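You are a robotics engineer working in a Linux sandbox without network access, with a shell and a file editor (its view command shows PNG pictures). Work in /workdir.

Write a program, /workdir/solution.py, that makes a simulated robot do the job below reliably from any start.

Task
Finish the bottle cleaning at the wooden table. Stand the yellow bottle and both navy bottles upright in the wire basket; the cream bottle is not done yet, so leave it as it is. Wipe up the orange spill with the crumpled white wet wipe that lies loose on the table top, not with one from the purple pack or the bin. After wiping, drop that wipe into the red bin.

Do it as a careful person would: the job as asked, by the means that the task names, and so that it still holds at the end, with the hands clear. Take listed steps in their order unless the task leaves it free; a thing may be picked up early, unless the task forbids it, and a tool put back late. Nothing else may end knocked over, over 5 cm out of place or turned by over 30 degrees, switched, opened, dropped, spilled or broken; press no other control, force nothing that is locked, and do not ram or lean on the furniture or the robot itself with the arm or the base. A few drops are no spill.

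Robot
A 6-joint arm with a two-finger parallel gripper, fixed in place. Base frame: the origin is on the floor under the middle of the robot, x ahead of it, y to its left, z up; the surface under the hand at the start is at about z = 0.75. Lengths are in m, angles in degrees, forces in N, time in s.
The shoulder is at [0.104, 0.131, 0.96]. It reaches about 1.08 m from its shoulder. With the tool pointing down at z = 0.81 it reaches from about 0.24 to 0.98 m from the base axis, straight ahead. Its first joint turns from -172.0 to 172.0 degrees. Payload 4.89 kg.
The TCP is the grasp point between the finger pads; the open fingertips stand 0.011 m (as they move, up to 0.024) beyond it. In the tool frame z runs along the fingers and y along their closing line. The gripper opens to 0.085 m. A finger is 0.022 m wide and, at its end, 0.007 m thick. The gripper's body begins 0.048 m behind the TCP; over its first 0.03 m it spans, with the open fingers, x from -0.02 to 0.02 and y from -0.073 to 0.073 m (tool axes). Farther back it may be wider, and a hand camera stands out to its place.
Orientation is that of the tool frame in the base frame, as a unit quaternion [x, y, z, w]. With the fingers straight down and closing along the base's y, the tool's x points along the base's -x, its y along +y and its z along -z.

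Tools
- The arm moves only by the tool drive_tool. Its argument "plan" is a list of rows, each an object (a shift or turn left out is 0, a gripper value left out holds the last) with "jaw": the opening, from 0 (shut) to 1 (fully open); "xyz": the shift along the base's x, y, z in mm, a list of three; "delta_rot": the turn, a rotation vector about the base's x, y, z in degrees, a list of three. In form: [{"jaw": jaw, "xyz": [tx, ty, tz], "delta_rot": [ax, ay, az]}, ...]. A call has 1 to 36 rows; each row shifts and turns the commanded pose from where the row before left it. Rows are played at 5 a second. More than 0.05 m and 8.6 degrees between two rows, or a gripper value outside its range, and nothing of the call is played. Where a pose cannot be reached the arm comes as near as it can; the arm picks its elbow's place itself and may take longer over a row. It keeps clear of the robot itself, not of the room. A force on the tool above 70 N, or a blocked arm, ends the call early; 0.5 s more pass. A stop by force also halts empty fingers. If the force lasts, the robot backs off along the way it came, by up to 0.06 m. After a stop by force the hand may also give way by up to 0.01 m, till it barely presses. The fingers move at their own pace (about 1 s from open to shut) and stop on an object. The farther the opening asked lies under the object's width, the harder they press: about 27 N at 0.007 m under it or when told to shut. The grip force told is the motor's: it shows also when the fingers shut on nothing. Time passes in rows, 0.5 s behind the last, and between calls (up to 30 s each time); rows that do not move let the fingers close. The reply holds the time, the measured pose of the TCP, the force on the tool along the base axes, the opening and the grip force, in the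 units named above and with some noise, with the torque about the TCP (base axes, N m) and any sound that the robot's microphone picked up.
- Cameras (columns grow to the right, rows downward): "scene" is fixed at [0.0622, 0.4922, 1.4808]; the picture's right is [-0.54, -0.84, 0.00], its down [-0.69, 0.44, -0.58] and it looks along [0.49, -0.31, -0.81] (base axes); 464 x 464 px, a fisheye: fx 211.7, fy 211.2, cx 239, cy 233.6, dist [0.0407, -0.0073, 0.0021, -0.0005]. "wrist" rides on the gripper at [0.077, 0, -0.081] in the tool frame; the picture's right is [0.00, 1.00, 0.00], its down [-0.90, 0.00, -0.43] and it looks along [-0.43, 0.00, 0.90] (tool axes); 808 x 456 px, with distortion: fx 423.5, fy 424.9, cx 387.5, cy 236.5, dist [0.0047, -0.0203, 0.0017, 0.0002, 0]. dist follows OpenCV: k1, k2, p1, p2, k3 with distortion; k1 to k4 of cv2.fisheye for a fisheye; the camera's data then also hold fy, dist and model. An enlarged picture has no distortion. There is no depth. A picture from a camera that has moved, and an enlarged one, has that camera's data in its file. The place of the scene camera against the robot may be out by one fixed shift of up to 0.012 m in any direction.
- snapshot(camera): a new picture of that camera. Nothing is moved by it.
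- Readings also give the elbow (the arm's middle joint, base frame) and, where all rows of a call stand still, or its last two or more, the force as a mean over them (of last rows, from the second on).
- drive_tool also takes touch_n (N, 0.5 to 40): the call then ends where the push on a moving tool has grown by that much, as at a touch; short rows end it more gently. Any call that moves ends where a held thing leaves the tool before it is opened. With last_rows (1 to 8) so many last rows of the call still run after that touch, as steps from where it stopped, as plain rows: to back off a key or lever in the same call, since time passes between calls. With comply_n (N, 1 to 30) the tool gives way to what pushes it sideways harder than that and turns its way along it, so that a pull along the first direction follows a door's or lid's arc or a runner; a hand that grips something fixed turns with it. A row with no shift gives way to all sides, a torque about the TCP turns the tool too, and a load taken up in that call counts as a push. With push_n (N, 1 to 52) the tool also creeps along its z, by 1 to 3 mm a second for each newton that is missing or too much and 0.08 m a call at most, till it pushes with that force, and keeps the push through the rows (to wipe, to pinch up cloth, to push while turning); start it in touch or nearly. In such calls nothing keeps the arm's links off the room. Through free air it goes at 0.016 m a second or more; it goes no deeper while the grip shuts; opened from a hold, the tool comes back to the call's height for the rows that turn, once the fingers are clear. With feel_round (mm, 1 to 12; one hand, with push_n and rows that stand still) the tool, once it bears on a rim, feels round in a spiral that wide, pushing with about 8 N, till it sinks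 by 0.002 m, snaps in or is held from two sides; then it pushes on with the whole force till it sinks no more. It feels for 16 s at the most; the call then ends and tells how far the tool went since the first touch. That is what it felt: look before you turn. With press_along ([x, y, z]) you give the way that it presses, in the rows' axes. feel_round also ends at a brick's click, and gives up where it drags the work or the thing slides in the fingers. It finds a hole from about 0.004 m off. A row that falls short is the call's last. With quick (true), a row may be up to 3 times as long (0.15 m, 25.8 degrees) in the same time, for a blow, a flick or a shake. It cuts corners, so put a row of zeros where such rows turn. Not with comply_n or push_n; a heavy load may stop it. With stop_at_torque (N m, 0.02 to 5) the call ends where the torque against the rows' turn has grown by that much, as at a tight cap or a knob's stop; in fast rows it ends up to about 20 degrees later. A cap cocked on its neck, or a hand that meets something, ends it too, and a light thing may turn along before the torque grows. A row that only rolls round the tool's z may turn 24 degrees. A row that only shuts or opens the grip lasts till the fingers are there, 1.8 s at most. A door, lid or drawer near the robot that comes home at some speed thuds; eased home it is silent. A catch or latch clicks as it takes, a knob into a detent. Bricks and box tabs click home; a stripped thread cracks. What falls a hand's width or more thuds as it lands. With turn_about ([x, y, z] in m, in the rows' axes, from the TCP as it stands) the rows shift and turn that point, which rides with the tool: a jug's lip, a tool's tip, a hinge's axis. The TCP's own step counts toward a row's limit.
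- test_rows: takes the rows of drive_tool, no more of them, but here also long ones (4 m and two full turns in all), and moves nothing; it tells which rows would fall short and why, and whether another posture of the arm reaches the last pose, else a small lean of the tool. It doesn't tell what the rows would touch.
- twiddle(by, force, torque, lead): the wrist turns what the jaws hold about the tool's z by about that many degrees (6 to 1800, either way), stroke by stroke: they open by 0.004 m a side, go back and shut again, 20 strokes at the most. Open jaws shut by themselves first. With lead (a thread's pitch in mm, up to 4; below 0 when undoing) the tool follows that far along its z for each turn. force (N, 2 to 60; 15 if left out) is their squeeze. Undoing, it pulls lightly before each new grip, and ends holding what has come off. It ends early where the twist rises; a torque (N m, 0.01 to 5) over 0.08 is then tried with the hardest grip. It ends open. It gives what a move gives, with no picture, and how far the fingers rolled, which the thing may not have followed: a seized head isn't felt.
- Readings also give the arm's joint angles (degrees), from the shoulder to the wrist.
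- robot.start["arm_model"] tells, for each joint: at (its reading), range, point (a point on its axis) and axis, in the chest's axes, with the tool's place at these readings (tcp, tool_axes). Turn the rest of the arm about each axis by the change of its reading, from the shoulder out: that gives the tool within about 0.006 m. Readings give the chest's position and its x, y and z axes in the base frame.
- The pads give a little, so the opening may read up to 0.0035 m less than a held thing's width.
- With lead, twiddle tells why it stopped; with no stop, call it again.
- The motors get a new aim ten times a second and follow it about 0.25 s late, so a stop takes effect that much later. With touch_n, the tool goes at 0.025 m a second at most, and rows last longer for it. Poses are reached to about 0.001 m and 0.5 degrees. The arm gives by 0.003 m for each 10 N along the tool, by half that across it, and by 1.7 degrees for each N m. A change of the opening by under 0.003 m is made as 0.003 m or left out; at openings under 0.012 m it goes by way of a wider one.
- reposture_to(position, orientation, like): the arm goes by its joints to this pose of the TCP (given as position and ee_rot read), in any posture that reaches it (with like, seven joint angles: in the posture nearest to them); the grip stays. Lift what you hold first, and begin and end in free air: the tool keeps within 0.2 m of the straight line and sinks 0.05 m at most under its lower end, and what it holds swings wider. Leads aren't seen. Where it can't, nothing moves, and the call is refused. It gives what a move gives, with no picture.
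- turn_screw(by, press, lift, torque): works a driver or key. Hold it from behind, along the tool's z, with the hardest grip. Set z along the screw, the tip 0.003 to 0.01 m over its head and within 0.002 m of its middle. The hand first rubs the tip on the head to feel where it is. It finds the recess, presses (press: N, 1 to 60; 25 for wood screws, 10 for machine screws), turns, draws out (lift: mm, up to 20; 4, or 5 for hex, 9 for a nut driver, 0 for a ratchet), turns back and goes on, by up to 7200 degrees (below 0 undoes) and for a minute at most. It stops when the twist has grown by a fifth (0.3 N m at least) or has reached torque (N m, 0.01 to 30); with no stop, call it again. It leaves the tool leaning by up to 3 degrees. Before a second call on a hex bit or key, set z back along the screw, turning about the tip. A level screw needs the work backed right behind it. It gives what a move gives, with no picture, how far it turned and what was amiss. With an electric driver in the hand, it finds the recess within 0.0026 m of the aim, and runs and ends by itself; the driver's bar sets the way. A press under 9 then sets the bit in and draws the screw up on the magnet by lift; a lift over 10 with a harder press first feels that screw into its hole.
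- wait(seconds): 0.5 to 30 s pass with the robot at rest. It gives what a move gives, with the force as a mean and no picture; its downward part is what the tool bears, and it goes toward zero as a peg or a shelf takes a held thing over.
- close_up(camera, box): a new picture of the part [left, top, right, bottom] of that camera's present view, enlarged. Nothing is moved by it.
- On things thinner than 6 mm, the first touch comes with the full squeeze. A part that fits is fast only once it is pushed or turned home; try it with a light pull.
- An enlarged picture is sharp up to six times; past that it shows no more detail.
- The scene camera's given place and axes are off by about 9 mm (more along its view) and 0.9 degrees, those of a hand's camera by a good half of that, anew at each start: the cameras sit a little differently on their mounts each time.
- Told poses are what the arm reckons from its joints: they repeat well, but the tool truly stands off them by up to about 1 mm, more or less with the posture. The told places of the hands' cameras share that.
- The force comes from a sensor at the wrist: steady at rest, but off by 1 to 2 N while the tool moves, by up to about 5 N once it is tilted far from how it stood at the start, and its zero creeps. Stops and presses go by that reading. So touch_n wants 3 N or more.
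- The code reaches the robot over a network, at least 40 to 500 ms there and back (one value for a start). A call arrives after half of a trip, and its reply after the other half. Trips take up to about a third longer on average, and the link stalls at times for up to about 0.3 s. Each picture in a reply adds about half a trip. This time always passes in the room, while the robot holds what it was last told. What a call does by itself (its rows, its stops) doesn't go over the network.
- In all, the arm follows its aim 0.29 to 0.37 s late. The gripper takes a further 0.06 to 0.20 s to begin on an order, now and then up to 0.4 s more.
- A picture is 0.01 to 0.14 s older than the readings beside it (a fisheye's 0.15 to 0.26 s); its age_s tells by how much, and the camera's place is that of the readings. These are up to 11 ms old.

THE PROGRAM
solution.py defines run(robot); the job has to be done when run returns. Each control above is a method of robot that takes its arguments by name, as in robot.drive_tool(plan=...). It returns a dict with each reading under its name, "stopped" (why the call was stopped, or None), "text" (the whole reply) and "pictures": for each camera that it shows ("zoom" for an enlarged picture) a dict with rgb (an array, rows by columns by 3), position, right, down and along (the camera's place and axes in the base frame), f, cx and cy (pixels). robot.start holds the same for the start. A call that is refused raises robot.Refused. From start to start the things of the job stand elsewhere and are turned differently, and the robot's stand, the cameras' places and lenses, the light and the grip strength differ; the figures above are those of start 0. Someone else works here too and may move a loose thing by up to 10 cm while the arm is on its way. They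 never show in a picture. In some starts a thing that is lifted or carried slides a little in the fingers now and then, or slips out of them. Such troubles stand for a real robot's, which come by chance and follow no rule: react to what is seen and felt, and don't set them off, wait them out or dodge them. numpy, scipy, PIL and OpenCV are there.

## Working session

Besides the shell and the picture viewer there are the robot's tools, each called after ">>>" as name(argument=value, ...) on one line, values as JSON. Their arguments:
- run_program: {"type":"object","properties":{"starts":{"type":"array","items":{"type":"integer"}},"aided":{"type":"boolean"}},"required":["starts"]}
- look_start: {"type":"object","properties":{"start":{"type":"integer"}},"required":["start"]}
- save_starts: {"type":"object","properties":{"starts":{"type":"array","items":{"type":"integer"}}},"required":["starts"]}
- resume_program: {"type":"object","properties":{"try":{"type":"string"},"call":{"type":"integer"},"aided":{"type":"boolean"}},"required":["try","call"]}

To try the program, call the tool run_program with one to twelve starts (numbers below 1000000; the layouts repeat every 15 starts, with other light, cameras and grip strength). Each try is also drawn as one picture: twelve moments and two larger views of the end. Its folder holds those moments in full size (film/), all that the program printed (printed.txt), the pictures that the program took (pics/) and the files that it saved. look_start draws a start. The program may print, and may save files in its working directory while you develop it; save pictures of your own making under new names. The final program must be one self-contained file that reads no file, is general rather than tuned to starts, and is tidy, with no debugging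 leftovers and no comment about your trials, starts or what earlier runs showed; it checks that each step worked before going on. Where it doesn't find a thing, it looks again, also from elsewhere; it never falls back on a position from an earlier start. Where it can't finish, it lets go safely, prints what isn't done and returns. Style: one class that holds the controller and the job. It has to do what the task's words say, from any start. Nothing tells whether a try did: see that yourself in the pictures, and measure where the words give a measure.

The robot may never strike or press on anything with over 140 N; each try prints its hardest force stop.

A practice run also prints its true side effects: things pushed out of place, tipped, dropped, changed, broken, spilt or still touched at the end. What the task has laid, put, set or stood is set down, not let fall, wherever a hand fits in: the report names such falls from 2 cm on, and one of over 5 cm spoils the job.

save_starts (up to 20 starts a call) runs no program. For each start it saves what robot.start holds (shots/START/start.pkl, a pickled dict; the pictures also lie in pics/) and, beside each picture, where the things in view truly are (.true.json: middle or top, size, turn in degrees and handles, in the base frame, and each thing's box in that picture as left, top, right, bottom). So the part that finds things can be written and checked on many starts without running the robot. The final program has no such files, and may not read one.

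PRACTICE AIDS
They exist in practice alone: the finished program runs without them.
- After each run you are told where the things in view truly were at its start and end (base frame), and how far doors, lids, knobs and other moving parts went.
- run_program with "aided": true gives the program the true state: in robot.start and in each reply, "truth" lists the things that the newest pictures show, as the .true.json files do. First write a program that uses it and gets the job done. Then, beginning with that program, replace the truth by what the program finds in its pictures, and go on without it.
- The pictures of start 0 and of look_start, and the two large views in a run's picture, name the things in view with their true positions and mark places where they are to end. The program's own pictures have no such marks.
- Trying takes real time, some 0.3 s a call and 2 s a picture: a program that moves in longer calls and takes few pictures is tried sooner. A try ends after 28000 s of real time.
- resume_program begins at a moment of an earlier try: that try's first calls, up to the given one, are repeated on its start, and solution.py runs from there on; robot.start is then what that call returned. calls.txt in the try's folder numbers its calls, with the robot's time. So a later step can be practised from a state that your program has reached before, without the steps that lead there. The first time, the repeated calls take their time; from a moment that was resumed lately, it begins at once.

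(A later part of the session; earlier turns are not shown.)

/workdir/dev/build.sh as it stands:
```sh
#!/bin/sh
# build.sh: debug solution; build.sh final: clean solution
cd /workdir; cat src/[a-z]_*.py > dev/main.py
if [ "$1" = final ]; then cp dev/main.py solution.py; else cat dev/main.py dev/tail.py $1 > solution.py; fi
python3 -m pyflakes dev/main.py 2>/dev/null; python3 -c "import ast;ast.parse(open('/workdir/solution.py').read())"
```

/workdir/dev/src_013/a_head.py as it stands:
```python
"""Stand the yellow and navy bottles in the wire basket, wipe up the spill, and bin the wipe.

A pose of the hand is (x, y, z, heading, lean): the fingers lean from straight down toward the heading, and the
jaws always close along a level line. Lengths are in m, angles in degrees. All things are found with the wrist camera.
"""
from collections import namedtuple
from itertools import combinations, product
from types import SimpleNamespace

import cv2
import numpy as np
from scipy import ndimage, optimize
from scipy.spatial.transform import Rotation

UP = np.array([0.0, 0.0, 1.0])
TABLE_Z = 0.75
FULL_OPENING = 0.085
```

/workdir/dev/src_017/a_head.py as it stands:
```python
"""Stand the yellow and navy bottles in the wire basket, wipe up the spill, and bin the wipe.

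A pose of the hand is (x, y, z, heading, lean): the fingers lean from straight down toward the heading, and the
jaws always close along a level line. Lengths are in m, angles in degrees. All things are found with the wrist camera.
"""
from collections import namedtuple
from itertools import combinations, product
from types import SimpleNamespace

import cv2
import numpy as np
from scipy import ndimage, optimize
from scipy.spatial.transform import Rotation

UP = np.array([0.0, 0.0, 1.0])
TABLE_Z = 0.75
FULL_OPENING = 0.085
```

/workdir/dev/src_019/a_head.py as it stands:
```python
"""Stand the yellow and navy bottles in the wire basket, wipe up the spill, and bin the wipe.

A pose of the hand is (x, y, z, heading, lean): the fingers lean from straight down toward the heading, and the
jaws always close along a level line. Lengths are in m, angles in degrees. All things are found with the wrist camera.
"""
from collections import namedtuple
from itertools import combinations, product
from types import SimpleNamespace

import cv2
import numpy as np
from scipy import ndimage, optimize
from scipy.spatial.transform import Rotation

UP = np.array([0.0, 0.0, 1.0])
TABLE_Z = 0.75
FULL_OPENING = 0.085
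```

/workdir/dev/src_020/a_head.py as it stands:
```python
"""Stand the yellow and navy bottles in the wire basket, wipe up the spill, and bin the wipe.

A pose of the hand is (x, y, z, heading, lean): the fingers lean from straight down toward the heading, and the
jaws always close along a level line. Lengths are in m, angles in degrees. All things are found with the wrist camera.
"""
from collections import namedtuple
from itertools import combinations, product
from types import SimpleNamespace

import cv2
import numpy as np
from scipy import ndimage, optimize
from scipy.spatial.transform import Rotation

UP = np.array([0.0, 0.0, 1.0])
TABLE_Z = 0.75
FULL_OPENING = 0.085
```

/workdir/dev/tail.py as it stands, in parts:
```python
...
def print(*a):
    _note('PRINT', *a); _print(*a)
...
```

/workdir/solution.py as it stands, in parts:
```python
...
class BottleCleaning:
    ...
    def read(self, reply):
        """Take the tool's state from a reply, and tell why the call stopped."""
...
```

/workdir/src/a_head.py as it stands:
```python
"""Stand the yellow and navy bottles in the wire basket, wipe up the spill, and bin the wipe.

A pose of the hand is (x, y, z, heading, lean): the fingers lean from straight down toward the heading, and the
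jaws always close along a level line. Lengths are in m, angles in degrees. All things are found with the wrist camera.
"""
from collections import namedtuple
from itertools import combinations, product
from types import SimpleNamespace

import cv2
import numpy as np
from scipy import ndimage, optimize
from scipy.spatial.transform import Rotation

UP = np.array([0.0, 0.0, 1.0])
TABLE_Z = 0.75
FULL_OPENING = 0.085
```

```bash
cd /workdir; sh dev/build.sh final; cp -r src dev/src_024; wc solution.py; awk 'length>120' solution.py | wc -l; python3 -m pycodestyle --max-line-length=120 solution.py 2>&1 | head -5; python3 - <<'E'
import re,ast
s=open('/workdir/solution.py').read()
print('triple blanks',[s[:m.start()].count('\n') for m in re.finditer(r'\n\n\n\n',s)])
names=[n.name for n in ast.walk(ast.parse(s)) if isinstance(n,ast.FunctionDef)]
print('unused',[n for n in names if len(re.findall(r'\b'+n+r'\b',s))<2])
print('consts unused',[n for n in re.findall(r'^([A-Z_]+) =',s,re.M) if len(re.findall(r'\b'+n+r'\b',s))<2])
print([l for l in s.splitlines() if re.search(r'open\(|pickle|truth|print\(',l)])
E
grep -n '^ *#' solution.py
```

```text
 1670 10590 86004 solution.py
0
python3.13: No module named pycodestyle
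triple blanks [16]
unused ['__init__']
consts unused []
['                print(f"Trouble: {trouble}.")', '        print(f"Not done: {\', \'.join(undone)}." if undone else "The job is done.")']
21:# ---------------------------------------------------------------- the arm and the room round it
28:# Spheres (x, y, z, radius) in the tool frame that cover the gripper's body and its camera.
33:# An obstacle on the table: a rounded rectangle up to a height, narrower toward its foot by the flare, solid or hollow.
159:# ---------------------------------------------------------------- pictures
336:# ---------------------------------------------------------------- finding the bottles
338:# Cross-sections of the bottles from foot to lid: height, half width, half thickness.
349:# A bottle: the middle of its foot and its axes (columns: wide way, thin way, foot to lid).
596:# ---------------------------------------------------------------- finding the other things
829:# ---------------------------------------------------------------- planning
836:# Grips on a standing bottle: the closing direction from its wide way, how far off its middle, and a cost.
837:# The tab and hinge of a lid lie the thin way, which matters on the small navy lids.
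1049:# ---------------------------------------------------------------- the job
1053:# Further looks at the table: the target's way back from the far wall and from the right wall, and the line of sight.
1078:    # ---- moving
1177:    # ---- looking
1286:    # ---- the bottles
1515:    # ---- the wipe
1620:    # ---- the whole
```

```bash
cd /workdir; python3 - <<'E'
s=open('src/a_head.py').read().rstrip('\n')+'\n\n';open('src/a_head.py','w').write(s)
E
sh dev/build.sh final; sed -n 12,24p solution.py; md5sum solution.py
```

```text
from scipy import ndimage, optimize
from scipy.spatial.transform import Rotation

UP = np.array([0.0, 0.0, 1.0])
TABLE_Z = 0.75
FULL_OPENING = 0.085


# ---------------------------------------------------------------- the arm and the room round it

SHOULDER = np.array([0.06, 0.0, 0.96])
UPPER_ARM, FOREARM, SIDE_STEP, WRIST_LINK, HAND_LENGTH = 0.425, 0.392, 0.134, 0.1, 0.242
JOINT_LOW = np.array([-150, -45, 14, -55, 22, -168])
d58c29e2bfb98e6f4d7bc4389c2aaf3f  solution.py
```

>>> run_program(starts=[200,201,202,203,204,205,206,207,208,209,210,211])

```text
start 200: the program ran to its end; ended at 294 s after 129 calls; force stops 0; side effects: none; picture: runs/024_start200/film.png
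truly, at the start (base frame, m): yellow bottle middle [0.829, 0.042, 0.827], turned -149.0 degrees; basket top [0.398, -0.368, 0.755], turned -72.0 degrees; navy bottle middle [0.94, -0.154, 0.834], turned 51.0 degrees; navy bottle middle [0.912, -0.346, 0.834], turned -32.0 degrees; wet wipe middle [0.728, -0.286, 0.759], its own corners [[0.74, -0.267, 0.756], [0.775, -0.245, 0.753], [0.68, -0.333, 0.772], [0.688, -0.345, 0.75]], 27% lying open; red bin middle [0.529, 0.104, 0.871], turned -93.0 degrees; dried wipe wad middle [0.557, 0.052, 0.952], turned -109.0 degrees; stained wipe middle [0.57, 0.1, 0.981], its own corners [[0.563, 0.083, 0.976], [0.543, 0.031, 0.98], [0.618, 0.158, 0.992], [0.581, 0.168, 0.96]], 31% lying open; dried wipe wad middle [0.475, 0.076, 0.951], turned -92.0 degrees; stained wipe middle [0.486, 0.117, 0.981], its own corners [[0.494, 0.133, 0.973], [0.509, 0.187, 0.977], [0.443, 0.052, 0.989], [0.488, 0.045, 0.972]], 31% lying open; dried wipe wad middle [0.549, 0.052, 0.908], turned 72.0 degrees; dried wipe wad middle [0.474, 0.087, 0.908], turned -57.0 degrees; dried wipe wad middle [0.583, 0.132, 0.951], turned 30.0 degrees; dried wipe wad middle [0.5, 0.158, 0.951], turned 178.0 degrees; dried wipe wad middle [0.585, 0.126, 0.907], turned -49.0 degrees
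truly, at the end (base frame, m): yellow bottle middle [0.444, -0.436, 0.832], turned -139.0 degrees; basket top [0.398, -0.368, 0.755], turned -72.0 degrees; navy bottle middle [0.39, -0.283, 0.839], turned 13.0 degrees; navy bottle middle [0.335, -0.329, 0.839], turned -52.0 degrees; red bin middle [0.529, 0.104, 0.871], turned -93.0 degrees; navy bottle lid middle [0.39, -0.283, 0.927], turned to -0.0 degrees (shut 0.0, open 150.0); navy bottle lid middle [0.334, -0.329, 0.927], turned to -0.0 degrees (shut 0.0, open 150.0); yellow bottle lid middle [0.444, -0.436, 0.912], turned to -0.0 degrees (shut 0.0, open 150.0); wire basket middle [0.398, -0.368, 0.825], turned -72.0 degrees; dried wipe wad middle [0.562, 0.05, 0.951], turned -108.0 degrees; stained wipe middle [0.489, 0.114, 0.981], its own corners [[0.497, 0.132, 0.974], [0.508, 0.186, 0.978], [0.451, 0.047, 0.99], [0.493, 0.043, 0.967]], 31% lying open; stained wipe middle [0.573, 0.098, 0.981], its own corners [[0.567, 0.08, 0.974], [0.55, 0.028, 0.979], [0.616, 0.161, 0.991], [0.578, 0.167, 0.96]], 30% lying open; dried wipe wad middle [0.501, 0.157, 0.951], turned -177.0 degrees; dried wipe wad middle [0.583, 0.131, 0.951], turned 31.0 degrees
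truly, parts that move: yellow bottle lid turns from 0 (shut) to 150 (open) degrees: -0 at the start, -0 to -0 on the way, -0 at the end; cream bottle lid turns from 0 (shut) to 150 (open) degrees: -0 at the start, -0 to -0 on the way, -0 at the end; navy bottle lid turns from 0 (shut) to 150 (open) degrees: -0 at the start, -0 to -0 on the way, -0 at the end; navy bottle lid turns from 0 (shut) to 150 (open) degrees: -0 at the start, -0 to -0 on the way, -0 at the end; navy bottle lid turns from 0 (shut) to 150 (open) degrees: -0 at the start, -0 to -0 on the way, -0 at the end; navy bottle lid turns from 0 (shut) to 150 (open) degrees: -0 at the start, -0 to -0 on the way, -0 at the end; navy bottle lid turns from 0 (shut) to 150 (open) degrees: -0 at the start, -0 to -0 on the way, -0 at the end; navy bottle lid turns from 0 (shut) to 150 (open) degrees: -0 at the start, -0 to -0 on the way, -0 at the end
The job is done.

start 201: the program ran to its end; ended at 297 s after 132 calls; force stops 0; side effects: none; picture: runs/024_start201/film.png
truly, at the start (base frame, m): yellow bottle middle [0.967, 0.019, 0.827], turned 56.0 degrees; basket top [0.385, -0.346, 0.755], turned 55.0 degrees; navy bottle middle [0.964, -0.197, 0.834], turned -79.0 degrees; wet wipe middle [0.728, -0.286, 0.759], its own corners [[0.74, -0.267, 0.756], [0.775, -0.245, 0.753], [0.68, -0.333, 0.772], [0.688, -0.345, 0.75]], 27% lying open; red bin middle [0.474, 0.153, 0.871], turned 174.0 degrees
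truly, at the end (base frame, m): yellow bottle middle [0.334, -0.38, 0.832], turned 57.0 degrees; basket top [0.385, -0.346, 0.755], turned 55.0 degrees; navy bottle middle [0.413, -0.263, 0.839], turned -60.0 degrees; navy bottle middle [0.439, -0.349, 0.839], turned 29.0 degrees; red bin middle [0.474, 0.153, 0.871], turned 174.0 degrees; navy bottle lid middle [0.413, -0.264, 0.927], turned to -0.0 degrees (shut 0.0, open 150.0); navy bottle lid middle [0.439, -0.349, 0.927], turned to -0.0 degrees (shut 0.0, open 150.0); yellow bottle lid middle [0.334, -0.38, 0.912], turned to -0.0 degrees (shut 0.0, open 150.0); wire basket middle [0.385, -0.346, 0.825], turned 55.0 degrees; dried wipe wad middle [0.417, 0.125, 0.951], turned 158.0 degrees; dried wipe wad middle [0.511, 0.107, 0.949], turned -61.0 degrees; dried wipe wad middle [0.494, 0.1, 0.909], turned -139.0 degrees; dried wipe wad middle [0.419, 0.134, 0.908], turned -21.0 degrees; stained wipe middle [0.485, 0.14, 0.966], its own corners [[0.461, 0.146, 0.945], [0.415, 0.171, 0.962], [0.546, 0.095, 0.99], [0.545, 0.121, 0.942]], 28% lying open; stained wipe middle [0.486, 0.195, 0.981], its own corners [[0.503, 0.186, 0.973], [0.556, 0.171, 0.978], [0.421, 0.237, 0.989], [0.414, 0.195, 0.967]], 31% lying open; dried wipe wad middle [0.447, 0.208, 0.951], turned 176.0 degrees
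truly, parts that move: cream bottle lid turns from 0 (shut) to 150 (open) degrees: -0 at the start, -0 to -0 on the way, -0 at the end; navy bottle lid turns from 0 (shut) to 150 (open) degrees: -0 at the start, -0 to 0.1 on the way, -0 at the end; yellow bottle lid turns from 0 (shut) to 150 (open) degrees: -0 at the start, -0 to 0.1 on the way, -0 at the end; navy bottle lid turns from 0 (shut) to 150 (open) degrees: -0 at the start, -0 to -0 on the way, 0 at the end; navy bottle lid turns from 0 (shut) to 150 (open) degrees: -0 at the start, -0 to -0 on the way, -0 at the end; navy bottle lid turns from 0 (shut) to 150 (open) degrees: 0 at the start, 0 to 0 on the way, 0 at the end; navy bottle lid turns from 0 (shut) to 150 (open) degrees: -0 at the start, -0 to -0 on the way, -0 at the end; navy bottle lid turns from 0 (shut) to 150 (open) degrees: -0 at the start, -0 to -0 on the way, -0 at the end
The job is done.

start 202: the program ran to its end; ended at 326 s after 133 calls; force stops 0; side effects: none; picture: runs/024_start202/film.png
truly, at the start (base frame, m): yellow bottle middle [0.663, 0.038, 0.827], turned 61.0 degrees; basket top [0.403, -0.15, 0.755], turned 127.0 degrees; navy bottle middle [0.943, -0.2, 0.834], turned -70.0 degrees; navy bottle middle [0.982, -0.283, 0.834], turned -22.0 degrees; wet wipe middle [0.728, -0.286, 0.759], its own corners [[0.74, -0.267, 0.756], [0.775, -0.245, 0.753], [0.68, -0.333, 0.772], [0.688, -0.345, 0.75]], 27% lying open; red bin middle [0.42, 0.215, 0.871], turned -115.0 degrees; stained wipe middle [0.456, 0.196, 0.981], its own corners [[0.444, 0.183, 0.976], [0.406, 0.142, 0.98], [0.522, 0.232, 0.992], [0.492, 0.255, 0.959]], 31% lying open; dried wipe wad middle [0.426, 0.157, 0.952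], turned -131.0 degrees; stained wipe middle [0.386, 0.241, 0.981], its own corners [[0.398, 0.255, 0.974], [0.43, 0.3, 0.978], [0.325, 0.192, 0.99], [0.363, 0.173, 0.968]], 31% lying open; dried wipe wad middle [0.361, 0.208, 0.951], turned -113.0 degrees; dried wipe wad middle [0.419, 0.16, 0.908], turned 50.0 degrees; dried wipe wad middle [0.481, 0.221, 0.951], turned 8.0 degrees; dried wipe wad middle [0.413, 0.276, 0.951], turned 157.0 degrees; dried wipe wad middle [0.364, 0.22, 0.908], turned -78.0 degrees
truly, at the end (base frame, m): yellow bottle middle [0.457, -0.181, 0.832], turned 58.0 degrees; basket top [0.403, -0.15, 0.755], turned 127.0 degrees; navy bottle middle [0.337, -0.095, 0.839], turned 22.0 degrees; navy bottle middle [0.406, -0.078, 0.839], turned 104.0 degrees; red bin middle [0.42, 0.215, 0.871], turned -115.0 degrees; navy bottle lid middle [0.337, -0.095, 0.927], turned to -0.0 degrees (shut 0.0, open 150.0); navy bottle lid middle [0.406, -0.078, 0.927], turned to -0.0 degrees (shut 0.0, open 150.0); yellow bottle lid middle [0.457, -0.181, 0.912], turned to -0.0 degrees (shut 0.0, open 150.0); stained wipe middle [0.457, 0.195, 0.981], its own corners [[0.445, 0.181, 0.975], [0.409, 0.138, 0.979], [0.522, 0.233, 0.992], [0.491, 0.255, 0.96]], 30% lying open; stained wipe middle [0.384, 0.24, 0.981], its own corners [[0.397, 0.254, 0.974], [0.428, 0.299, 0.978], [0.325, 0.19, 0.989], [0.362, 0.171, 0.967]], 30% lying open; dried wipe wad middle [0.48, 0.221, 0.951], turned 10.0 degrees; wire basket middle [0.403, -0.15, 0.825], turned 127.0 degrees
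truly, parts that move: yellow bottle lid turns from 0 (shut) to 150 (open) degrees: -0 at the start, -0 to -0 on the way, -0 at the end; cream bottle lid turns from 0 (shut) to 150 (open) degrees: -0 at the start, -0 to -0 on the way, -0 at the end; navy bottle lid turns from 0 (shut) to 150 (open) degrees: -0 at the start, -0 to -0 on the way, -0 at the end; navy bottle lid turns from 0 (shut) to 150 (open) degrees: -0 at the start, -0 to -0 on the way, -0 at the end; navy bottle lid turns from 0 (shut) to 150 (open) degrees: -0 at the start, -0 to -0 on the way, -0 at the end; navy bottle lid turns from 0 (shut) to 150 (open) degrees: 0 at the start, 0 to 0 on the way, 0 at the end; navy bottle lid turns from 0 (shut) to 150 (open) degrees: 0 at the start, 0 to 0 on the way, 0 at the end; navy bottle lid turns from 0 (shut) to 150 (open) degrees: -0 at the start, -0 to -0 on the way, -0 at the end
The job is done.

start 203: the program ran to its end; ended at 309 s after 129 calls; force stops 0; side effects: none; picture: runs/024_start203/film.png
truly, at the start (base frame, m): yellow bottle middle [0.998, 0.076, 0.827], turned -157.0 degrees; basket top [0.403, -0.519, 0.755], turned 179.0 degrees; navy bottle middle [0.779, -0.259, 0.834], turned 54.0 degrees; navy bottle middle [0.936, -0.39, 0.834], turned -36.0 degrees; wet wipe middle [0.678, -0.336, 0.759], its own corners [[0.69, -0.317, 0.756], [0.725, -0.295, 0.753], [0.63, -0.383, 0.772], [0.638, -0.395, 0.75]], 27% lying open; red bin middle [0.534, 0.101, 0.871], turned -143.0 degrees
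truly, at the end (base frame, m): yellow bottle middle [0.375, -0.475, 0.832], turned -162.0 degrees; navy bottle middle [0.483, -0.545, 0.839], turned 75.0 degrees; navy bottle middle [0.316, -0.539, 0.839], turned -72.0 degrees; wet wipe middle [0.526, 0.097, 0.865], its own corners [[0.522, 0.114, 0.852], [0.504, 0.08, 0.876], [0.554, 0.107, 0.897], [0.552, 0.115, 0.884]], 11% lying open; red bin middle [0.534, 0.101, 0.871], turned -143.0 degrees; yellow bottle lid middle [0.375, -0.474, 0.912], turned to -0.0 degrees (shut 0.0, open 150.0); navy bottle lid middle [0.315, -0.539, 0.927], turned to -0.0 degrees (shut 0.0, open 150.0); navy bottle lid middle [0.484, -0.545, 0.927], turned to -0.0 degrees (shut 0.0, open 150.0); wire basket middle [0.403, -0.519, 0.825], turned 179.0 degrees
truly, parts that move: navy bottle lid turns from 0 (shut) to 150 (open) degrees: -0 at the start, -0 to 0.2 on the way, -0 at the end; navy bottle lid turns from 0 (shut) to 150 (open) degrees: -0 at the start, -0 to -0 on the way, -0 at the end; navy bottle lid turns from 0 (shut) to 150 (open) degrees: -0 at the start, -0 to -0 on the way, -0 at the end; cream bottle lid turns from 0 (shut) to 150 (open) degrees: -0 at the start, -0 to -0 on the way, -0 at the end; yellow bottle lid turns from 0 (shut) to 150 (open) degrees: -0 at the start, -0 to 0.1 on the way, -0 at the end; navy bottle lid turns from 0 (shut) to 150 (open) degrees: 0.2 at the start, 0.2 to 0.2 on the way, 0.2 at the end; navy bottle lid turns from 0 (shut) to 150 (open) degrees: -0 at the start, -0 to -0 on the way, -0 at the end; navy bottle lid turns from 0 (shut) to 150 (open) degrees: 0.1 at the start, 0.1 to 0.1 on the way, 0.1 at the end
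The job is done.

start 204: the program ran to its end; ended at 359 s after 163 calls; force stops 0; side effects: none; picture: runs/024_start204/film.png
truly, at the start (base frame, m): yellow bottle middle [0.824, 0.027, 0.827], turned -101.0 degrees; basket top [0.435, -0.563, 0.755], turned -13.0 degrees; navy bottle middle [0.873, -0.277, 0.834], turned 47.0 degrees; navy bottle middle [1.036, -0.309, 0.834], turned 25.0 degrees; wet wipe middle [0.778, -0.286, 0.759], its own corners [[0.79, -0.267, 0.756], [0.825, -0.245, 0.753], [0.73, -0.333, 0.772], [0.738, -0.345, 0.75]], 27% lying open; red bin middle [0.548, 0.195, 0.871], turned -128.0 degrees
truly, at the end (base frame, m): yellow bottle middle [0.381, -0.531, 0.832], turned -102.0 degrees; basket top [0.435, -0.563, 0.755], turned -13.0 degrees; navy bottle middle [0.52, -0.562, 0.839], turned 63.0 degrees; navy bottle middle [0.477, -0.62, 0.839], turned -48.0 degrees; red bin middle [0.548, 0.195, 0.871], turned -128.0 degrees; yellow bottle lid middle [0.381, -0.531, 0.912], turned to -0.0 degrees (shut 0.0, open 150.0); navy bottle lid middle [0.52, -0.562, 0.927], turned to -0.0 degrees (shut 0.0, open 150.0); navy bottle lid middle [0.477, -0.621, 0.927], turned to -0.0 degrees (shut 0.0, open 150.0); wire basket middle [0.435, -0.563, 0.825], turned -13.0 degrees
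truly, parts that move: yellow bottle lid turns from 0 (shut) to 150 (open) degrees: -0 at the start, -0 to 0.1 on the way, -0 at the end; navy bottle lid turns from 0 (shut) to 150 (open) degrees: -0 at the start, -0 to -0 on the way, -0 at the end; navy bottle lid turns from 0 (shut) to 150 (open) degrees: -0 at the start, -0 to -0 on the way, -0 at the end; cream bottle lid turns from 0 (shut) to 150 (open) degrees: -0 at the start, -0 to -0 on the way, -0 at the end; navy bottle lid turns from 0 (shut) to 150 (open) degrees: -0 at the start, -0 to -0 on the way, -0 at the end; navy bottle lid turns from 0 (shut) to 150 (open) degrees: -0 at the start, -0 to -0 on the way, -0 at the end; navy bottle lid turns from 0 (shut) to 150 (open) degrees: -0 at the start, -0 to -0 on the way, -0 at the end; navy bottle lid turns from 0 (shut) to 150 (open) degrees: -0 at the start, -0 to -0 on the way, -0 at the end
Trouble: what the hand held has slipped out.
The job is done.

start 205: the program ran to its end; ended at 324 s after 134 calls; force stops 0; side effects: none; picture: runs/024_start205/film.png
truly, at the start (base frame, m): yellow bottle middle [0.957, 0.052, 0.827], turned 51.0 degrees; basket top [0.462, -0.572, 0.755], turned -69.0 degrees; navy bottle middle [0.932, -0.317, 0.834], turned -79.0 degrees; navy bottle middle [0.899, -0.427, 0.834], turned 130.0 degrees; wet wipe middle [0.728, -0.336, 0.759], its own corners [[0.74, -0.317, 0.756], [0.775, -0.295, 0.753], [0.68, -0.383, 0.772], [0.688, -0.395, 0.75]], 27% lying open; red bin middle [0.38, -0.052, 0.871], turned -101.0 degrees; stained wipe middle [0.42, -0.062, 0.981], its own corners [[0.41, -0.078, 0.976], [0.383, -0.126, 0.98], [0.475, -0.012, 0.992], [0.441, 0.003, 0.96]], 30%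 lying open; dried wipe wad middle [0.4, -0.107, 0.952], turned -118.0 degrees; dried wipe wad middle [0.438, -0.032, 0.951], turned 21.0 degrees; dried wipe wad middle [0.392, -0.106, 0.908], turned 64.0 degrees; stained wipe middle [0.34, -0.035, 0.981], its own corners [[0.35, -0.018, 0.974], [0.37, 0.033, 0.978], [0.293, -0.097, 0.99], [0.334, -0.107, 0.968]], 31% lying open; dried wipe wad middle [0.324, -0.072, 0.951], turned -100.0 degrees; dried wipe wad middle [0.438, -0.039, 0.907], turned -57.0 degrees; dried wipe wad middle [0.359, 0.006, 0.951], turned 171.0 degrees; dried wipe wad middle [0.435, -0.047, 0.864], turned -17.0 degrees; dried wipe wad middle [0.365, 0.005, 0.907], turned -19.0 degrees
truly, at the end (base frame, m): yellow bottle middle [0.464, -0.513, 0.832], turned 73.0 degrees; basket top [0.462, -0.572, 0.755], turned -69.0 degrees; navy bottle middle [0.471, -0.66, 0.839], turned -174.0 degrees; navy bottle middle [0.393, -0.514, 0.84], turned -29.0 degrees; red bin middle [0.38, -0.052, 0.871], turned -101.0 degrees; navy bottle lid middle [0.393, -0.515, 0.927], turned to 0.0 degrees (shut 0.0, open 150.0); yellow bottle lid middle [0.465, -0.513, 0.912], turned to -0.0 degrees (shut 0.0, open 150.0); navy bottle lid middle [0.471, -0.659, 0.927], turned to -0.0 degrees (shut 0.0, open 150.0); wire basket middle [0.462, -0.572, 0.825], turned -69.0 degrees; dried wipe wad middle [0.404, -0.11, 0.951], turned -117.0 degrees; stained wipe middle [0.421, -0.064, 0.981], its own corners [[0.414, -0.08, 0.975], [0.389, -0.131, 0.979], [0.475, -0.01, 0.991], [0.437, 0.004, 0.96]], 30% lying open; dried wipe wad middle [0.323, -0.076, 0.951], turned -98.0 degrees; dried wipe wad middle [0.437, -0.032, 0.951], turned 26.0 degrees; stained wipe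 middle [0.338, -0.038, 0.98], its own corners [[0.347, -0.021, 0.973], [0.365, 0.031, 0.978], [0.294, -0.102, 0.989], [0.334, -0.11, 0.966]], 30% lying open; dried wipe wad middle [0.438, -0.039, 0.908], turned -53.0 degrees
truly, parts that move: navy bottle lid turns from 0 (shut) to 150 (open) degrees: -0 at the start, -0 to -0 on the way, -0 at the end; navy bottle lid turns from 0 (shut) to 150 (open) degrees: -0 at the start, -0 to -0 on the way, -0 at the end; cream bottle lid turns from 0 (shut) to 150 (open) degrees: -0 at the start, -0 to -0 on the way, -0 at the end; yellow bottle lid turns from 0 (shut) to 150 (open) degrees: -0 at the start, -0 to 0.1 on the way, -0 at the end; navy bottle lid turns from 0 (shut) to 150 (open) degrees: -0 at the start, -0 to 0.1 on the way, 0 at the end; navy bottle lid turns from 0 (shut) to 150 (open) degrees: -0 at the start, -0 to -0 on the way, -0 at the end; navy bottle lid turns from 0 (shut) to 150 (open) degrees: -0 at the start, -0 to -0 on the way, -0 at the end; navy bottle lid turns from 0 (shut) to 150 (open) degrees: 0.1 at the start, 0.1 to 0.1 on the way, 0.1 at the end
The job is done.

start 206: the program ran to its end; ended at 326 s after 133 calls; force stops 0; side effects: none; picture: runs/024_start206/film.png
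truly, at the start (base frame, m): yellow bottle middle [0.814, -0.054, 0.827], turned 48.0 degrees; basket top [0.385, -0.331, 0.755], turned 63.0 degrees; navy bottle middle [1.027, -0.322, 0.834], turned -2.0 degrees; navy bottle middle [0.94, -0.464, 0.834], turned -84.0 degrees; wet wipe middle [0.728, -0.286, 0.759], its own corners [[0.74, -0.267, 0.756], [0.775, -0.245, 0.753], [0.68, -0.333, 0.772], [0.688, -0.345, 0.75]], 27% lying open; red bin middle [0.542, 0.241, 0.871], turned -155.0 degrees; wire basket middle [0.385, -0.331, 0.825], turned 63.0 degrees
truly, at the end (base frame, m): yellow bottle middle [0.382, -0.39, 0.832], turned 44.0 degrees; basket top [0.385, -0.331, 0.755], turned 63.0 degrees; navy bottle middle [0.449, -0.297, 0.839], turned -144.0 degrees; navy bottle middle [0.404, -0.245, 0.839], turned -44.0 degrees; red bin middle [0.542, 0.241, 0.871], turned -155.0 degrees; navy bottle lid middle [0.404, -0.246, 0.927], turned to -0.0 degrees (shut 0.0, open 150.0); navy bottle lid middle [0.449, -0.297, 0.927], turned to -0.0 degrees (shut 0.0, open 150.0); yellow bottle lid middle [0.382, -0.39, 0.912], turned to -0.0 degrees (shut 0.0, open 150.0); wire basket middle [0.385, -0.331, 0.825], turned 63.0 degrees; stained wipe middle [0.506, 0.189, 0.964], its own corners [[0.477, 0.203, 0.954], [0.458, 0.19, 0.951], [0.571, 0.15, 0.977], [0.573, 0.198, 0.97]], 27% lying open
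truly, parts that move: yellow bottle lid turns from 0 (shut) to 150 (open) degrees: -0 at the start, -0 to -0 on the way, -0 at the end; navy bottle lid turns from 0 (shut) to 150 (open) degrees: -0 at the start, -0 to 0.2 on the way, 0.2 at the end; cream bottle lid turns from 0 (shut) to 150 (open) degrees: -0 at the start, -0 to -0 on the way, -0 at the end; navy bottle lid turns from 0 (shut) to 150 (open) degrees: -0 at the start, -0 to -0 on the way, -0 at the end; navy bottle lid turns from 0 (shut) to 150 (open) degrees: -0 at the start, -0 to -0 on the way, -0 at the end; navy bottle lid turns from 0 (shut) to 150 (open) degrees: -0 at the start, -0 to -0 on the way, -0 at the end; navy bottle lid turns from 0 (shut) to 150 (open) degrees: -0 at the start, -0 to -0 on the way, -0 at the end; navy bottle lid turns from 0 (shut) to 150 (open) degrees: -0 at the start, -0 to -0 on the way, -0 at the end
The job is done.

start 207: the program ran to its end; ended at 303 s after 130 calls; force stops 0; side effects: none; picture: runs/024_start207/film.png
truly, at the start (base frame, m): yellow bottle middle [0.901, 0.147, 0.827], turned -175.0 degrees; basket top [0.453, -0.426, 0.755], turned -106.0 degrees; navy bottle middle [0.83, -0.132, 0.834], turned 154.0 degrees; navy bottle middle [0.933, -0.225, 0.834], turned -84.0 degrees; wet wipe middle [0.728, -0.286, 0.759], its own corners [[0.74, -0.267, 0.756], [0.775, -0.245, 0.753], [0.68, -0.333, 0.772], [0.688, -0.345, 0.75]], 27% lying open; red bin middle [0.443, 0.127, 0.871], turned -24.0 degrees; stained wipe middle [0.418, 0.092, 0.981], its own corners [[0.404, 0.105, 0.974], [0.358, 0.135, 0.978], [0.468, 0.033, 0.99], [0.487, 0.071, 0.967]], 31% lying open; stained wipe middle [0.462, 0.163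, 0.981], its own corners [[0.475, 0.151, 0.976], [0.516, 0.114, 0.98], [0.425, 0.229, 0.992], [0.402, 0.198, 0.96]], 31% lying open; dried wipe wad middle [0.451, 0.068, 0.951], turned -22.0 degrees; dried wipe wad middle [0.501, 0.134, 0.952], turned -40.0 degrees; dried wipe wad middle [0.382, 0.119, 0.951], turned -111.0 degrees; dried wipe wad middle [0.436, 0.187, 0.951], turned 99.0 degrees; dried wipe wad middle [0.439, 0.071, 0.908], turned 13.0 degrees; dried wipe wad middle [0.498, 0.127, 0.908], turned 141.0 degrees; dried wipe wad middle [0.384, 0.125, 0.907], turned 59.0 degrees; dried wipe wad middle [0.443, 0.187, 0.907], turned 20.0 degrees
truly, at the end (base frame, m): yellow bottle middle [0.461, -0.486, 0.832], turned -166.0 degrees; basket top [0.453, -0.426, 0.755], turned -106.0 degrees; navy bottle middle [0.456, -0.339, 0.839], turned 155.0 degrees; navy bottle middle [0.512, -0.384, 0.839], turned -122.0 degrees; red bin middle [0.443, 0.127, 0.871], turned -24.0 degrees; navy bottle lid middle [0.457, -0.339, 0.927], turned to -0.0 degrees (shut 0.0, open 150.0); navy bottle lid middle [0.511, -0.384, 0.927], turned to -0.0 degrees (shut 0.0, open 150.0); yellow bottle lid middle [0.461, -0.486, 0.912], turned to -0.0 degrees (shut 0.0, open 150.0); wire basket middle [0.453, -0.426, 0.825], turned -106.0 degrees; dried wipe wad middle [0.473, 0.076, 0.948], turned -19.0 degrees; stained wipe middle [0.435, 0.094, 0.978], its own corners [[0.41, 0.1, 0.974], [0.36, 0.114, 0.983], [0.504, 0.059, 0.99], [0.508, 0.094, 0.961]], 30% lying open; dried wipe wad middle [0.454, 0.075, 0.907], turned 15.0 degrees; dried wipe wad middle [0.385, 0.11, 0.951], turned -109.0 degrees; dried wipe wad middle [0.437, 0.076, 0.866], turned 173.0 degrees; dried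 wipe wad middle [0.386, 0.119, 0.907], turned 61.0 degrees
truly, parts that move: navy bottle lid turns from 0 (shut) to 150 (open) degrees: -0 at the start, -0 to -0 on the way, 0 at the end; cream bottle lid turns from 0 (shut) to 150 (open) degrees: -0 at the start, -0 to -0 on the way, -0 at the end; yellow bottle lid turns from 0 (shut) to 150 (open) degrees: -0 at the start, -0 to 0.1 on the way, -0 at the end; navy bottle lid turns from 0 (shut) to 150 (open) degrees: -0 at the start, -0 to -0 on the way, -0 at the end; navy bottle lid turns from 0 (shut) to 150 (open) degrees: -0 at the start, -0 to -0 on the way, -0 at the end; navy bottle lid turns from 0 (shut) to 150 (open) degrees: 0 at the start, 0 to 0 on the way, 0 at the end; navy bottle lid turns from 0 (shut) to 150 (open) degrees: 0 at the start, 0 to 0 on the way, 0 at the end; navy bottle lid turns from 0 (shut) to 150 (open) degrees: 0 at the start, 0 to 0 on the way, 0 at the end
The job is done.

start 208: the program ran to its end; ended at 408 s after 160 calls; force stops 0; side effects: none; picture: runs/024_start208/film.png
truly, at the start (base frame, m): yellow bottle middle [1.011, -0.093, 0.827], turned -69.0 degrees; basket top [0.325, -0.487, 0.755], turned -103.0 degrees; navy bottle middle [0.896, -0.218, 0.834], turned -6.0 degrees; navy bottle middle [0.871, -0.465, 0.834], turned 142.0 degrees; wet wipe middle [0.678, -0.336, 0.759], its own corners [[0.69, -0.317, 0.756], [0.725, -0.295, 0.753], [0.63, -0.383, 0.772], [0.638, -0.395, 0.75]], 27% lying open; red bin middle [0.433, 0.078, 0.871], turned 8.0 degrees; stained wipe middle [0.43, 0.034, 0.981], its own corners [[0.412, 0.038, 0.973], [0.357, 0.04, 0.978], [0.504, 0.01, 0.99], [0.5, 0.052, 0.968]], 30% lying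 open; stained wipe middle [0.43, 0.119, 0.981], its own corners [[0.448, 0.115, 0.976], [0.502, 0.106, 0.98], [0.363, 0.155, 0.992], [0.36, 0.117, 0.96]], 30% lying open; dried wipe wad middle [0.471, 0.032, 0.951], turned 10.0 degrees; dried wipe wad middle [0.386, 0.039, 0.951], turned -79.0 degrees; dried wipe wad middle [0.479, 0.115, 0.952], turned -8.0 degrees; dried wipe wad middle [0.395, 0.125, 0.951], turned 131.0 degrees; dried wipe wad middle [0.459, 0.028, 0.908], turned 45.0 degrees; dried wipe wad middle [0.384, 0.045, 0.907], turned 91.0 degrees; dried wipe wad middle [0.48, 0.107, 0.908], turned 173.0 degrees; dried wipe wad middle [0.401, 0.128, 0.907], turned 52.0 degrees
truly, at the end (base frame, m): yellow bottle middle [0.295, -0.484, 0.832], turned -91.0 degrees; basket top [0.325, -0.487, 0.755], turned -103.0 degrees; navy bottle middle [0.362, -0.411, 0.839], turned -9.0 degrees; navy bottle middle [0.324, -0.575, 0.839], turned 139.0 degrees; red bin middle [0.433, 0.078, 0.871], turned 8.0 degrees; navy bottle lid middle [0.362, -0.412, 0.927], turned to -0.0 degrees (shut 0.0, open 150.0); yellow bottle lid middle [0.295, -0.484, 0.912], turned to 0.0 degrees (shut 0.0, open 150.0); navy bottle lid middle [0.324, -0.575, 0.927], turned to -0.0 degrees (shut 0.0, open 150.0); wire basket middle [0.325, -0.487, 0.825], turned -103.0 degrees; stained wipe middle [0.434, 0.034, 0.981], its own corners [[0.415, 0.038, 0.973], [0.36, 0.038, 0.978], [0.508, 0.011, 0.989], [0.503, 0.053, 0.966]], 30% lying open; dried wipe wad middle [0.388, 0.037, 0.951], turned -76.0 degrees; dried wipe wad middle [0.474, 0.032, 0.951], turned 11.0 degrees; dried wipe wad middle [0.386, 0.044, 0.907], turned 94.0 degrees; dried wipe wad middle [0.461, 0.028,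 0.908], turned 46.0 degrees
truly, parts that move: cream bottle lid turns from 0 (shut) to 150 (open) degrees: -0 at the start, -0 to -0 on the way, -0 at the end; navy bottle lid turns from 0 (shut) to 150 (open) degrees: -0 at the start, -0 to -0 on the way, -0 at the end; navy bottle lid turns from 0 (shut) to 150 (open) degrees: -0 at the start, -0 to -0 on the way, -0 at the end; navy bottle lid turns from 0 (shut) to 150 (open) degrees: -0 at the start, -0 to -0 on the way, -0 at the end; yellow bottle lid turns from 0 (shut) to 150 (open) degrees: -0 at the start, -0 to -0 on the way, 0 at the end; navy bottle lid turns from 0 (shut) to 150 (open) degrees: -0 at the start, -0 to -0 on the way, -0 at the end; navy bottle lid turns from 0 (shut) to 150 (open) degrees: -0 at the start, -0 to -0 on the way, -0 at the end; navy bottle lid turns from 0 (shut) to 150 (open) degrees: -0 at the start, -0 to -0 on the way, -0 at the end
The job is done.

start 209: the program ran to its end; ended at 372 s after 134 calls; force stops 0; side effects: none; picture: runs/024_start209/film.png
truly, at the start (base frame, m): yellow bottle middle [1.02, 0.067, 0.827], turned -151.0 degrees; basket top [0.391, -0.351, 0.755], turned -103.0 degrees; navy bottle middle [1.006, -0.22, 0.834], turned -12.0 degrees; navy bottle middle [0.935, -0.4, 0.834], turned 112.0 degrees; wet wipe middle [0.728, -0.286, 0.759], its own corners [[0.74, -0.267, 0.756], [0.775, -0.245, 0.753], [0.68, -0.333, 0.772], [0.688, -0.345, 0.75]], 27% lying open; red bin middle [0.532, 0.196, 0.871], turned -115.0 degrees; wire basket middle [0.391, -0.351, 0.825], turned -103.0 degrees
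truly, at the end (base frame, m): yellow bottle middle [0.396, -0.409, 0.832], turned -149.0 degrees; basket top [0.391, -0.351, 0.755], turned -103.0 degrees; navy bottle middle [0.442, -0.305, 0.839], turned 59.0 degrees; navy bottle middle [0.386, -0.263, 0.839], turned 145.0 degrees; red bin middle [0.532, 0.196, 0.871], turned -115.0 degrees; navy bottle lid middle [0.387, -0.263, 0.927], turned to -0.0 degrees (shut 0.0, open 150.0); navy bottle lid middle [0.443, -0.305, 0.927], turned to -0.0 degrees (shut 0.0, open 150.0); yellow bottle lid middle [0.396, -0.408, 0.912], turned to -0.0 degrees (shut 0.0, open 150.0); wire basket middle [0.391, -0.351, 0.825], turned -103.0 degrees
truly, parts that move: cream bottle lid turns from 0 (shut) to 150 (open) degrees: -0 at the start, -0 to -0 on the way, -0 at the end; navy bottle lid turns from 0 (shut) to 150 (open) degrees: -0 at the start, -0 to -0 on the way, -0 at the end; navy bottle lid turns from 0 (shut) to 150 (open) degrees: -0 at the start, -0 to -0 on the way, -0 at the end; yellow bottle lid turns from 0 (shut) to 150 (open) degrees: -0 at the start, -0 to -0 on the way, -0 at the end; navy bottle lid turns from 0 (shut) to 150 (open) degrees: -0 at the start, -0 to -0 on the way, -0 at the end; navy bottle lid turns from 0 (shut) to 150 (open) degrees: -0 at the start, -0 to -0 on the way, -0 at the end; navy bottle lid turns from 0 (shut) to 150 (open) degrees: -0 at the start, -0 to -0 on the way, -0 at the end; navy bottle lid turns from 0 (shut) to 150 (open) degrees: -0 at the start, -0 to -0 on the way, -0 at the end
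The job is done.

start 210: the program ran to its end; ended at 358 s after 153 calls; force stops 0; side effects: none; picture: runs/024_start210/film.png
truly, at the start (base frame, m): yellow bottle middle [1.016, 0.233, 0.827], turned 52.0 degrees; basket top [0.388, -0.102, 0.755], turned -95.0 degrees; navy bottle middle [0.925, -0.002, 0.834], turned -139.0 degrees; navy bottle middle [0.992, -0.188, 0.834], turned -61.0 degrees; wet wipe middle [0.679, -0.036, 0.759], its own corners [[0.69, -0.017, 0.756], [0.725, 0.006, 0.753], [0.63, -0.083, 0.772], [0.638, -0.095, 0.75]], 27% lying open; red bin middle [0.399, 0.3, 0.871], turned 169.0 degrees; stained wipe middle [0.389, 0.26, 0.981], its own corners [[0.373, 0.27, 0.976], [0.324, 0.297, 0.98], [0.439, 0.205, 0.992], [0.454, 0.239, 0.96]], 30% lying open; dried wipe wad middle [0.419, 0.242, 0.951], turned -69.0 degrees; dried wipe wad middle [0.344, 0.28, 0.952], turned 152.0 degrees; stained wipe middle [0.419, 0.34, 0.981], its own corners [[0.433, 0.33, 0.974], [0.484, 0.308, 0.977], [0.361, 0.392, 0.988], [0.347, 0.349, 0.972]], 31% lying open; dried wipe wad middle [0.412, 0.242, 0.908], turned -147.0 degrees
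truly, at the end (base frame, m): yellow bottle middle [0.433, -0.076, 0.832], turned 104.0 degrees; basket top [0.388, -0.102, 0.755], turned -95.0 degrees; navy bottle middle [0.372, -0.018, 0.839], turned -169.0 degrees; navy bottle middle [0.402, -0.188, 0.839], turned -15.0 degrees; red bin middle [0.399, 0.3, 0.871], turned 169.0 degrees; navy bottle lid middle [0.372, -0.018, 0.927], turned to -0.0 degrees (shut 0.0, open 150.0); yellow bottle lid middle [0.433, -0.076, 0.912], turned to -0.0 degrees (shut 0.0, open 150.0); navy bottle lid middle [0.402, -0.188, 0.927], turned to -0.0 degrees (shut 0.0, open 150.0); wire basket middle [0.388, -0.102, 0.825], turned -95.0 degrees; dried wipe wad middle [0.343, 0.271, 0.951], turned 154.0 degrees; dried wipe wad middle [0.43, 0.251, 0.949], turned -72.0 degrees; dried wipe wad middle [0.414, 0.246, 0.909], turned -147.0 degrees; dried wipe wad middle [0.344, 0.281, 0.907], turned -23.0 degrees; stained wipe middle [0.416, 0.34, 0.981], its own corners [[0.432, 0.33, 0.974], [0.483, 0.31, 0.978], [0.354, 0.387, 0.989], [0.344, 0.346, 0.967]], 31% lying open; dried wipe wad middle [0.346, 0.293, 0.864], turned -138.0 degrees; dried wipe wad middle [0.457, 0.321, 0.951], turned 82.0 degrees
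truly, parts that move: navy bottle lid turns from 0 (shut) to 150 (open) degrees: -0 at the start, -0 to -0 on the way, -0 at the end; cream bottle lid turns from 0 (shut) to 150 (open) degrees: -0 at the start, -0 to -0 on the way, -0 at the end; navy bottle lid turns from 0 (shut) to 150 (open) degrees: -0 at the start, -0 to -0 on the way, -0 at the end; navy bottle lid turns from 0 (shut) to 150 (open) degrees: -0 at the start, -0 to -0 on the way, -0 at the end; yellow bottle lid turns from 0 (shut) to 150 (open) degrees: -0 at the start, -0 to -0 on the way, -0 at the end; navy bottle lid turns from 0 (shut) to 150 (open) degrees: -0 at the start, -0 to -0 on the way, -0 at the end; navy bottle lid turns from 0 (shut) to 150 (open) degrees: 0 at the start, 0 to 0 on the way, 0 at the end; navy bottle lid turns from 0 (shut) to 150 (open) degrees: -0 at the start, -0 to -0 on the way, -0 at the end
The job is done.

start 211: the program ran to its end; ended at 369 s after 166 calls; force stops 0; side effects: none; picture: runs/024_start211/film.png
truly, at the start (base frame, m): yellow bottle middle [0.626, 0.002, 0.827], turned 98.0 degrees; basket top [0.37, -0.177, 0.755], turned 111.0 degrees; navy bottle middle [0.744, -0.189, 0.834], turned 84.0 degrees; navy bottle middle [0.94, -0.322, 0.834], turned 9.0 degrees; wet wipe middle [0.678, -0.286, 0.759], its own corners [[0.69, -0.267, 0.756], [0.725, -0.245, 0.753], [0.63, -0.333, 0.772], [0.638, -0.345, 0.75]], 27% lying open; red bin middle [0.443, 0.193, 0.871], turned 171.0 degrees; stained wipe middle [0.435, 0.153, 0.981], its own corners [[0.418, 0.161, 0.976], [0.369, 0.186, 0.98], [0.488, 0.1, 0.992], [0.501, 0.135, 0.96]], 31% lying open; dried wipe wad middle [0.466, 0.136, 0.951], turned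 -66.0 degrees; dried wipe wad middle [0.389, 0.17, 0.952], turned 155.0 degrees; stained wipe middle [0.458, 0.234, 0.981], its own corners [[0.475, 0.225, 0.973], [0.527, 0.208, 0.978], [0.395, 0.278, 0.99], [0.386, 0.237, 0.967]], 31% lying open; dried wipe wad middle [0.499, 0.217, 0.951], turned 84.0 degrees; dried wipe wad middle [0.459, 0.135, 0.907], turned -144.0 degrees; dried wipe wad middle [0.42, 0.247, 0.951], turned 173.0 degrees; yellow bottle lid middle [0.626, 0.002, 0.907], turned to -0.0 degrees (shut 0.0, open 150.0); dried wipe wad middle [0.39, 0.178, 0.908], turned -24.0 degrees; dried wipe wad middle [0.499, 0.211, 0.907], turned -106.0 degrees
truly, at the end (base frame, m): yellow bottle middle [0.372, -0.117, 0.832], turned 105.0 degrees; basket top [0.37, -0.177, 0.755], turned 111.0 degrees; navy bottle middle [0.42, -0.248, 0.839], turned 29.0 degrees; navy bottle middle [0.308, -0.143, 0.839], turned -71.0 degrees; red bin middle [0.443, 0.193, 0.871], turned 171.0 degrees; navy bottle lid middle [0.308, -0.144, 0.927], turned to -0.0 degrees (shut 0.0, open 150.0); yellow bottle lid middle [0.372, -0.117, 0.912], turned to -0.0 degrees (shut 0.0, open 150.0); navy bottle lid middle [0.42, -0.248, 0.927], turned to -0.0 degrees (shut 0.0, open 150.0); stained wipe middle [0.433, 0.15, 0.981], its own corners [[0.417, 0.157, 0.975], [0.365, 0.178, 0.979], [0.49, 0.1, 0.991], [0.502, 0.137, 0.96]], 30% lying open; wire basket middle [0.37, -0.177, 0.825], turned 111.0 degrees; stained wipe middle [0.458, 0.234, 0.981], its own corners [[0.474, 0.225, 0.973], [0.526, 0.208, 0.978], [0.394, 0.278, 0.99], [0.386, 0.237, 0.967]], 31% lying open; dried wipe wad middle [0.419, 0.248, 0.951], turned 173.0 degrees
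truly, parts that move: yellow bottle lid turns from 0 (shut) to 150 (open) degrees: -0 at the start, -0 to -0 on the way, -0 at the end; navy bottle lid turns from 0 (shut) to 150 (open) degrees: -0 at the start, -0 to -0 on the way, -0 at the end; cream bottle lid turns from 0 (shut) to 150 (open) degrees: -0 at the start, -0 to -0 on the way, -0 at the end; navy bottle lid turns from 0 (shut) to 150 (open) degrees: -0 at the start, -0 to -0 on the way, -0 at the end; navy bottle lid turns from 0 (shut) to 150 (open) degrees: -0 at the start, -0 to -0 on the way, -0 at the end; navy bottle lid turns from 0 (shut) to 150 (open) degrees: -0 at the start, -0 to -0 on the way, -0 at the end; navy bottle lid turns from 0 (shut) to 150 (open) degrees: -0 at the start, -0 to -0 on the way, -0 at the end; navy bottle lid turns from 0 (shut) to 150 (open) degrees: -0 at the start, -0 to -0 on the way, -0 at the end
Trouble: what the hand held has slipped out.
The job is done.
```

```bash
cd /workdir; md5sum solution.py; cp solution.py dev/final_024.py; cd dev; cat check.py; rm -f a.png; OMP_NUM_THREADS=1 python3 check.py $(ls ../runs | grep ^024); ls -la a.png
```

```text
d58c29e2bfb98e6f4d7bc4389c2aaf3f  solution.py
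"""per run: spill before | spill after | bin before | bin after | basket at end, from the run's pics folder"""
from rp import *
import json
def load(f):
    p=json.load(open(f[:-4]+'.json'));p['rgb']=cv2.imread(f)[...,::-1].copy()
    y=np.array(p['right']);z=0.903*np.array(p['along'])-0.43*np.array(p['down']);t=bearing(y)-90;l=np.degrees(np.arctan2(z@heading(t),-z[2]))
    pose=np.r_[np.array(p['position'])-tool_axes([0,0,0,t,l])@CAMERA,t,l]
    return p,pose
rows=[]
for run in sys.argv[1:]:
    fs=sorted(glob.glob(rundir(run)+'/pics/*wrist.png'));cast=colour_cast(load(fs[0])[0])
    def V(f):
        p,pose=load(f);v=make_view(p,pose,.085,cast,None);v.rgb=p['rgb'];return v
    S=[V(f) for f in fs[1:7]];mount=calibrate_mount(S[:4]);S=[with_mount(v,mount) for v in S];table=find_table(S[:4]);wb=find_bin(S,None);bk=find_basket(S)
    spill=find_spill(S,table,[block_rings(b) for b in (wb,bk) if b]).mean(0)
    Z=[with_mount(V(f),mount) for f in fs[-6:]]
    def crop(vs,c,r):
        g=level_grid(c[0]-r,c[0]+r,c[1]-r,c[1]+r,r/75,c[2])[:150,:150]
        v=max(vs,key=lambda v:sample(v,v.free,g).mean()-.2*np.linalg.norm(v.place-c))
        im=np.dstack([sample(v,v.rgb[...,k],g) for k in (2,1,0)]);return np.clip(im*1.3,0,255).astype(np.uint8)
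    row=[crop(S,spill,.08),crop(Z[:2],spill,.08),crop(Z[2:3],top_of(wb),.13),crop(Z[3:4],top_of(wb),.13),cv2.resize(Z[5].rgb[...,::-1],(266,150))]
    row=np.hstack(row).copy();cv2.putText(row,run[-3:].lstrip('t'),(3,18),0,.6,(0,255,255),2);rows.append(row)
    print(run,len(fs),bk is not None,mount is not None,end='; ')
if len(rows)%2: rows.append(rows[0]*0)
cv2.imwrite('a.png',np.vstack([np.hstack(rows[i:i+2]) for i in range(0,len(rows),2)]))
024_start200 39 True True; 024_start201 39 True True; 024_start202 39 True True; 024_start203 39 True True; 024_start204 51 True True; 024_start205 39 True True; 024_start206 39 True True; 024_start207 39 True True; 024_start208 49 False True; 024_start209 39 True True; 024_start210 45 True True; 024_start211 52 True True; -rw-r--r-- 1 agent agent 2516643 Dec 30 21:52 a.png
```

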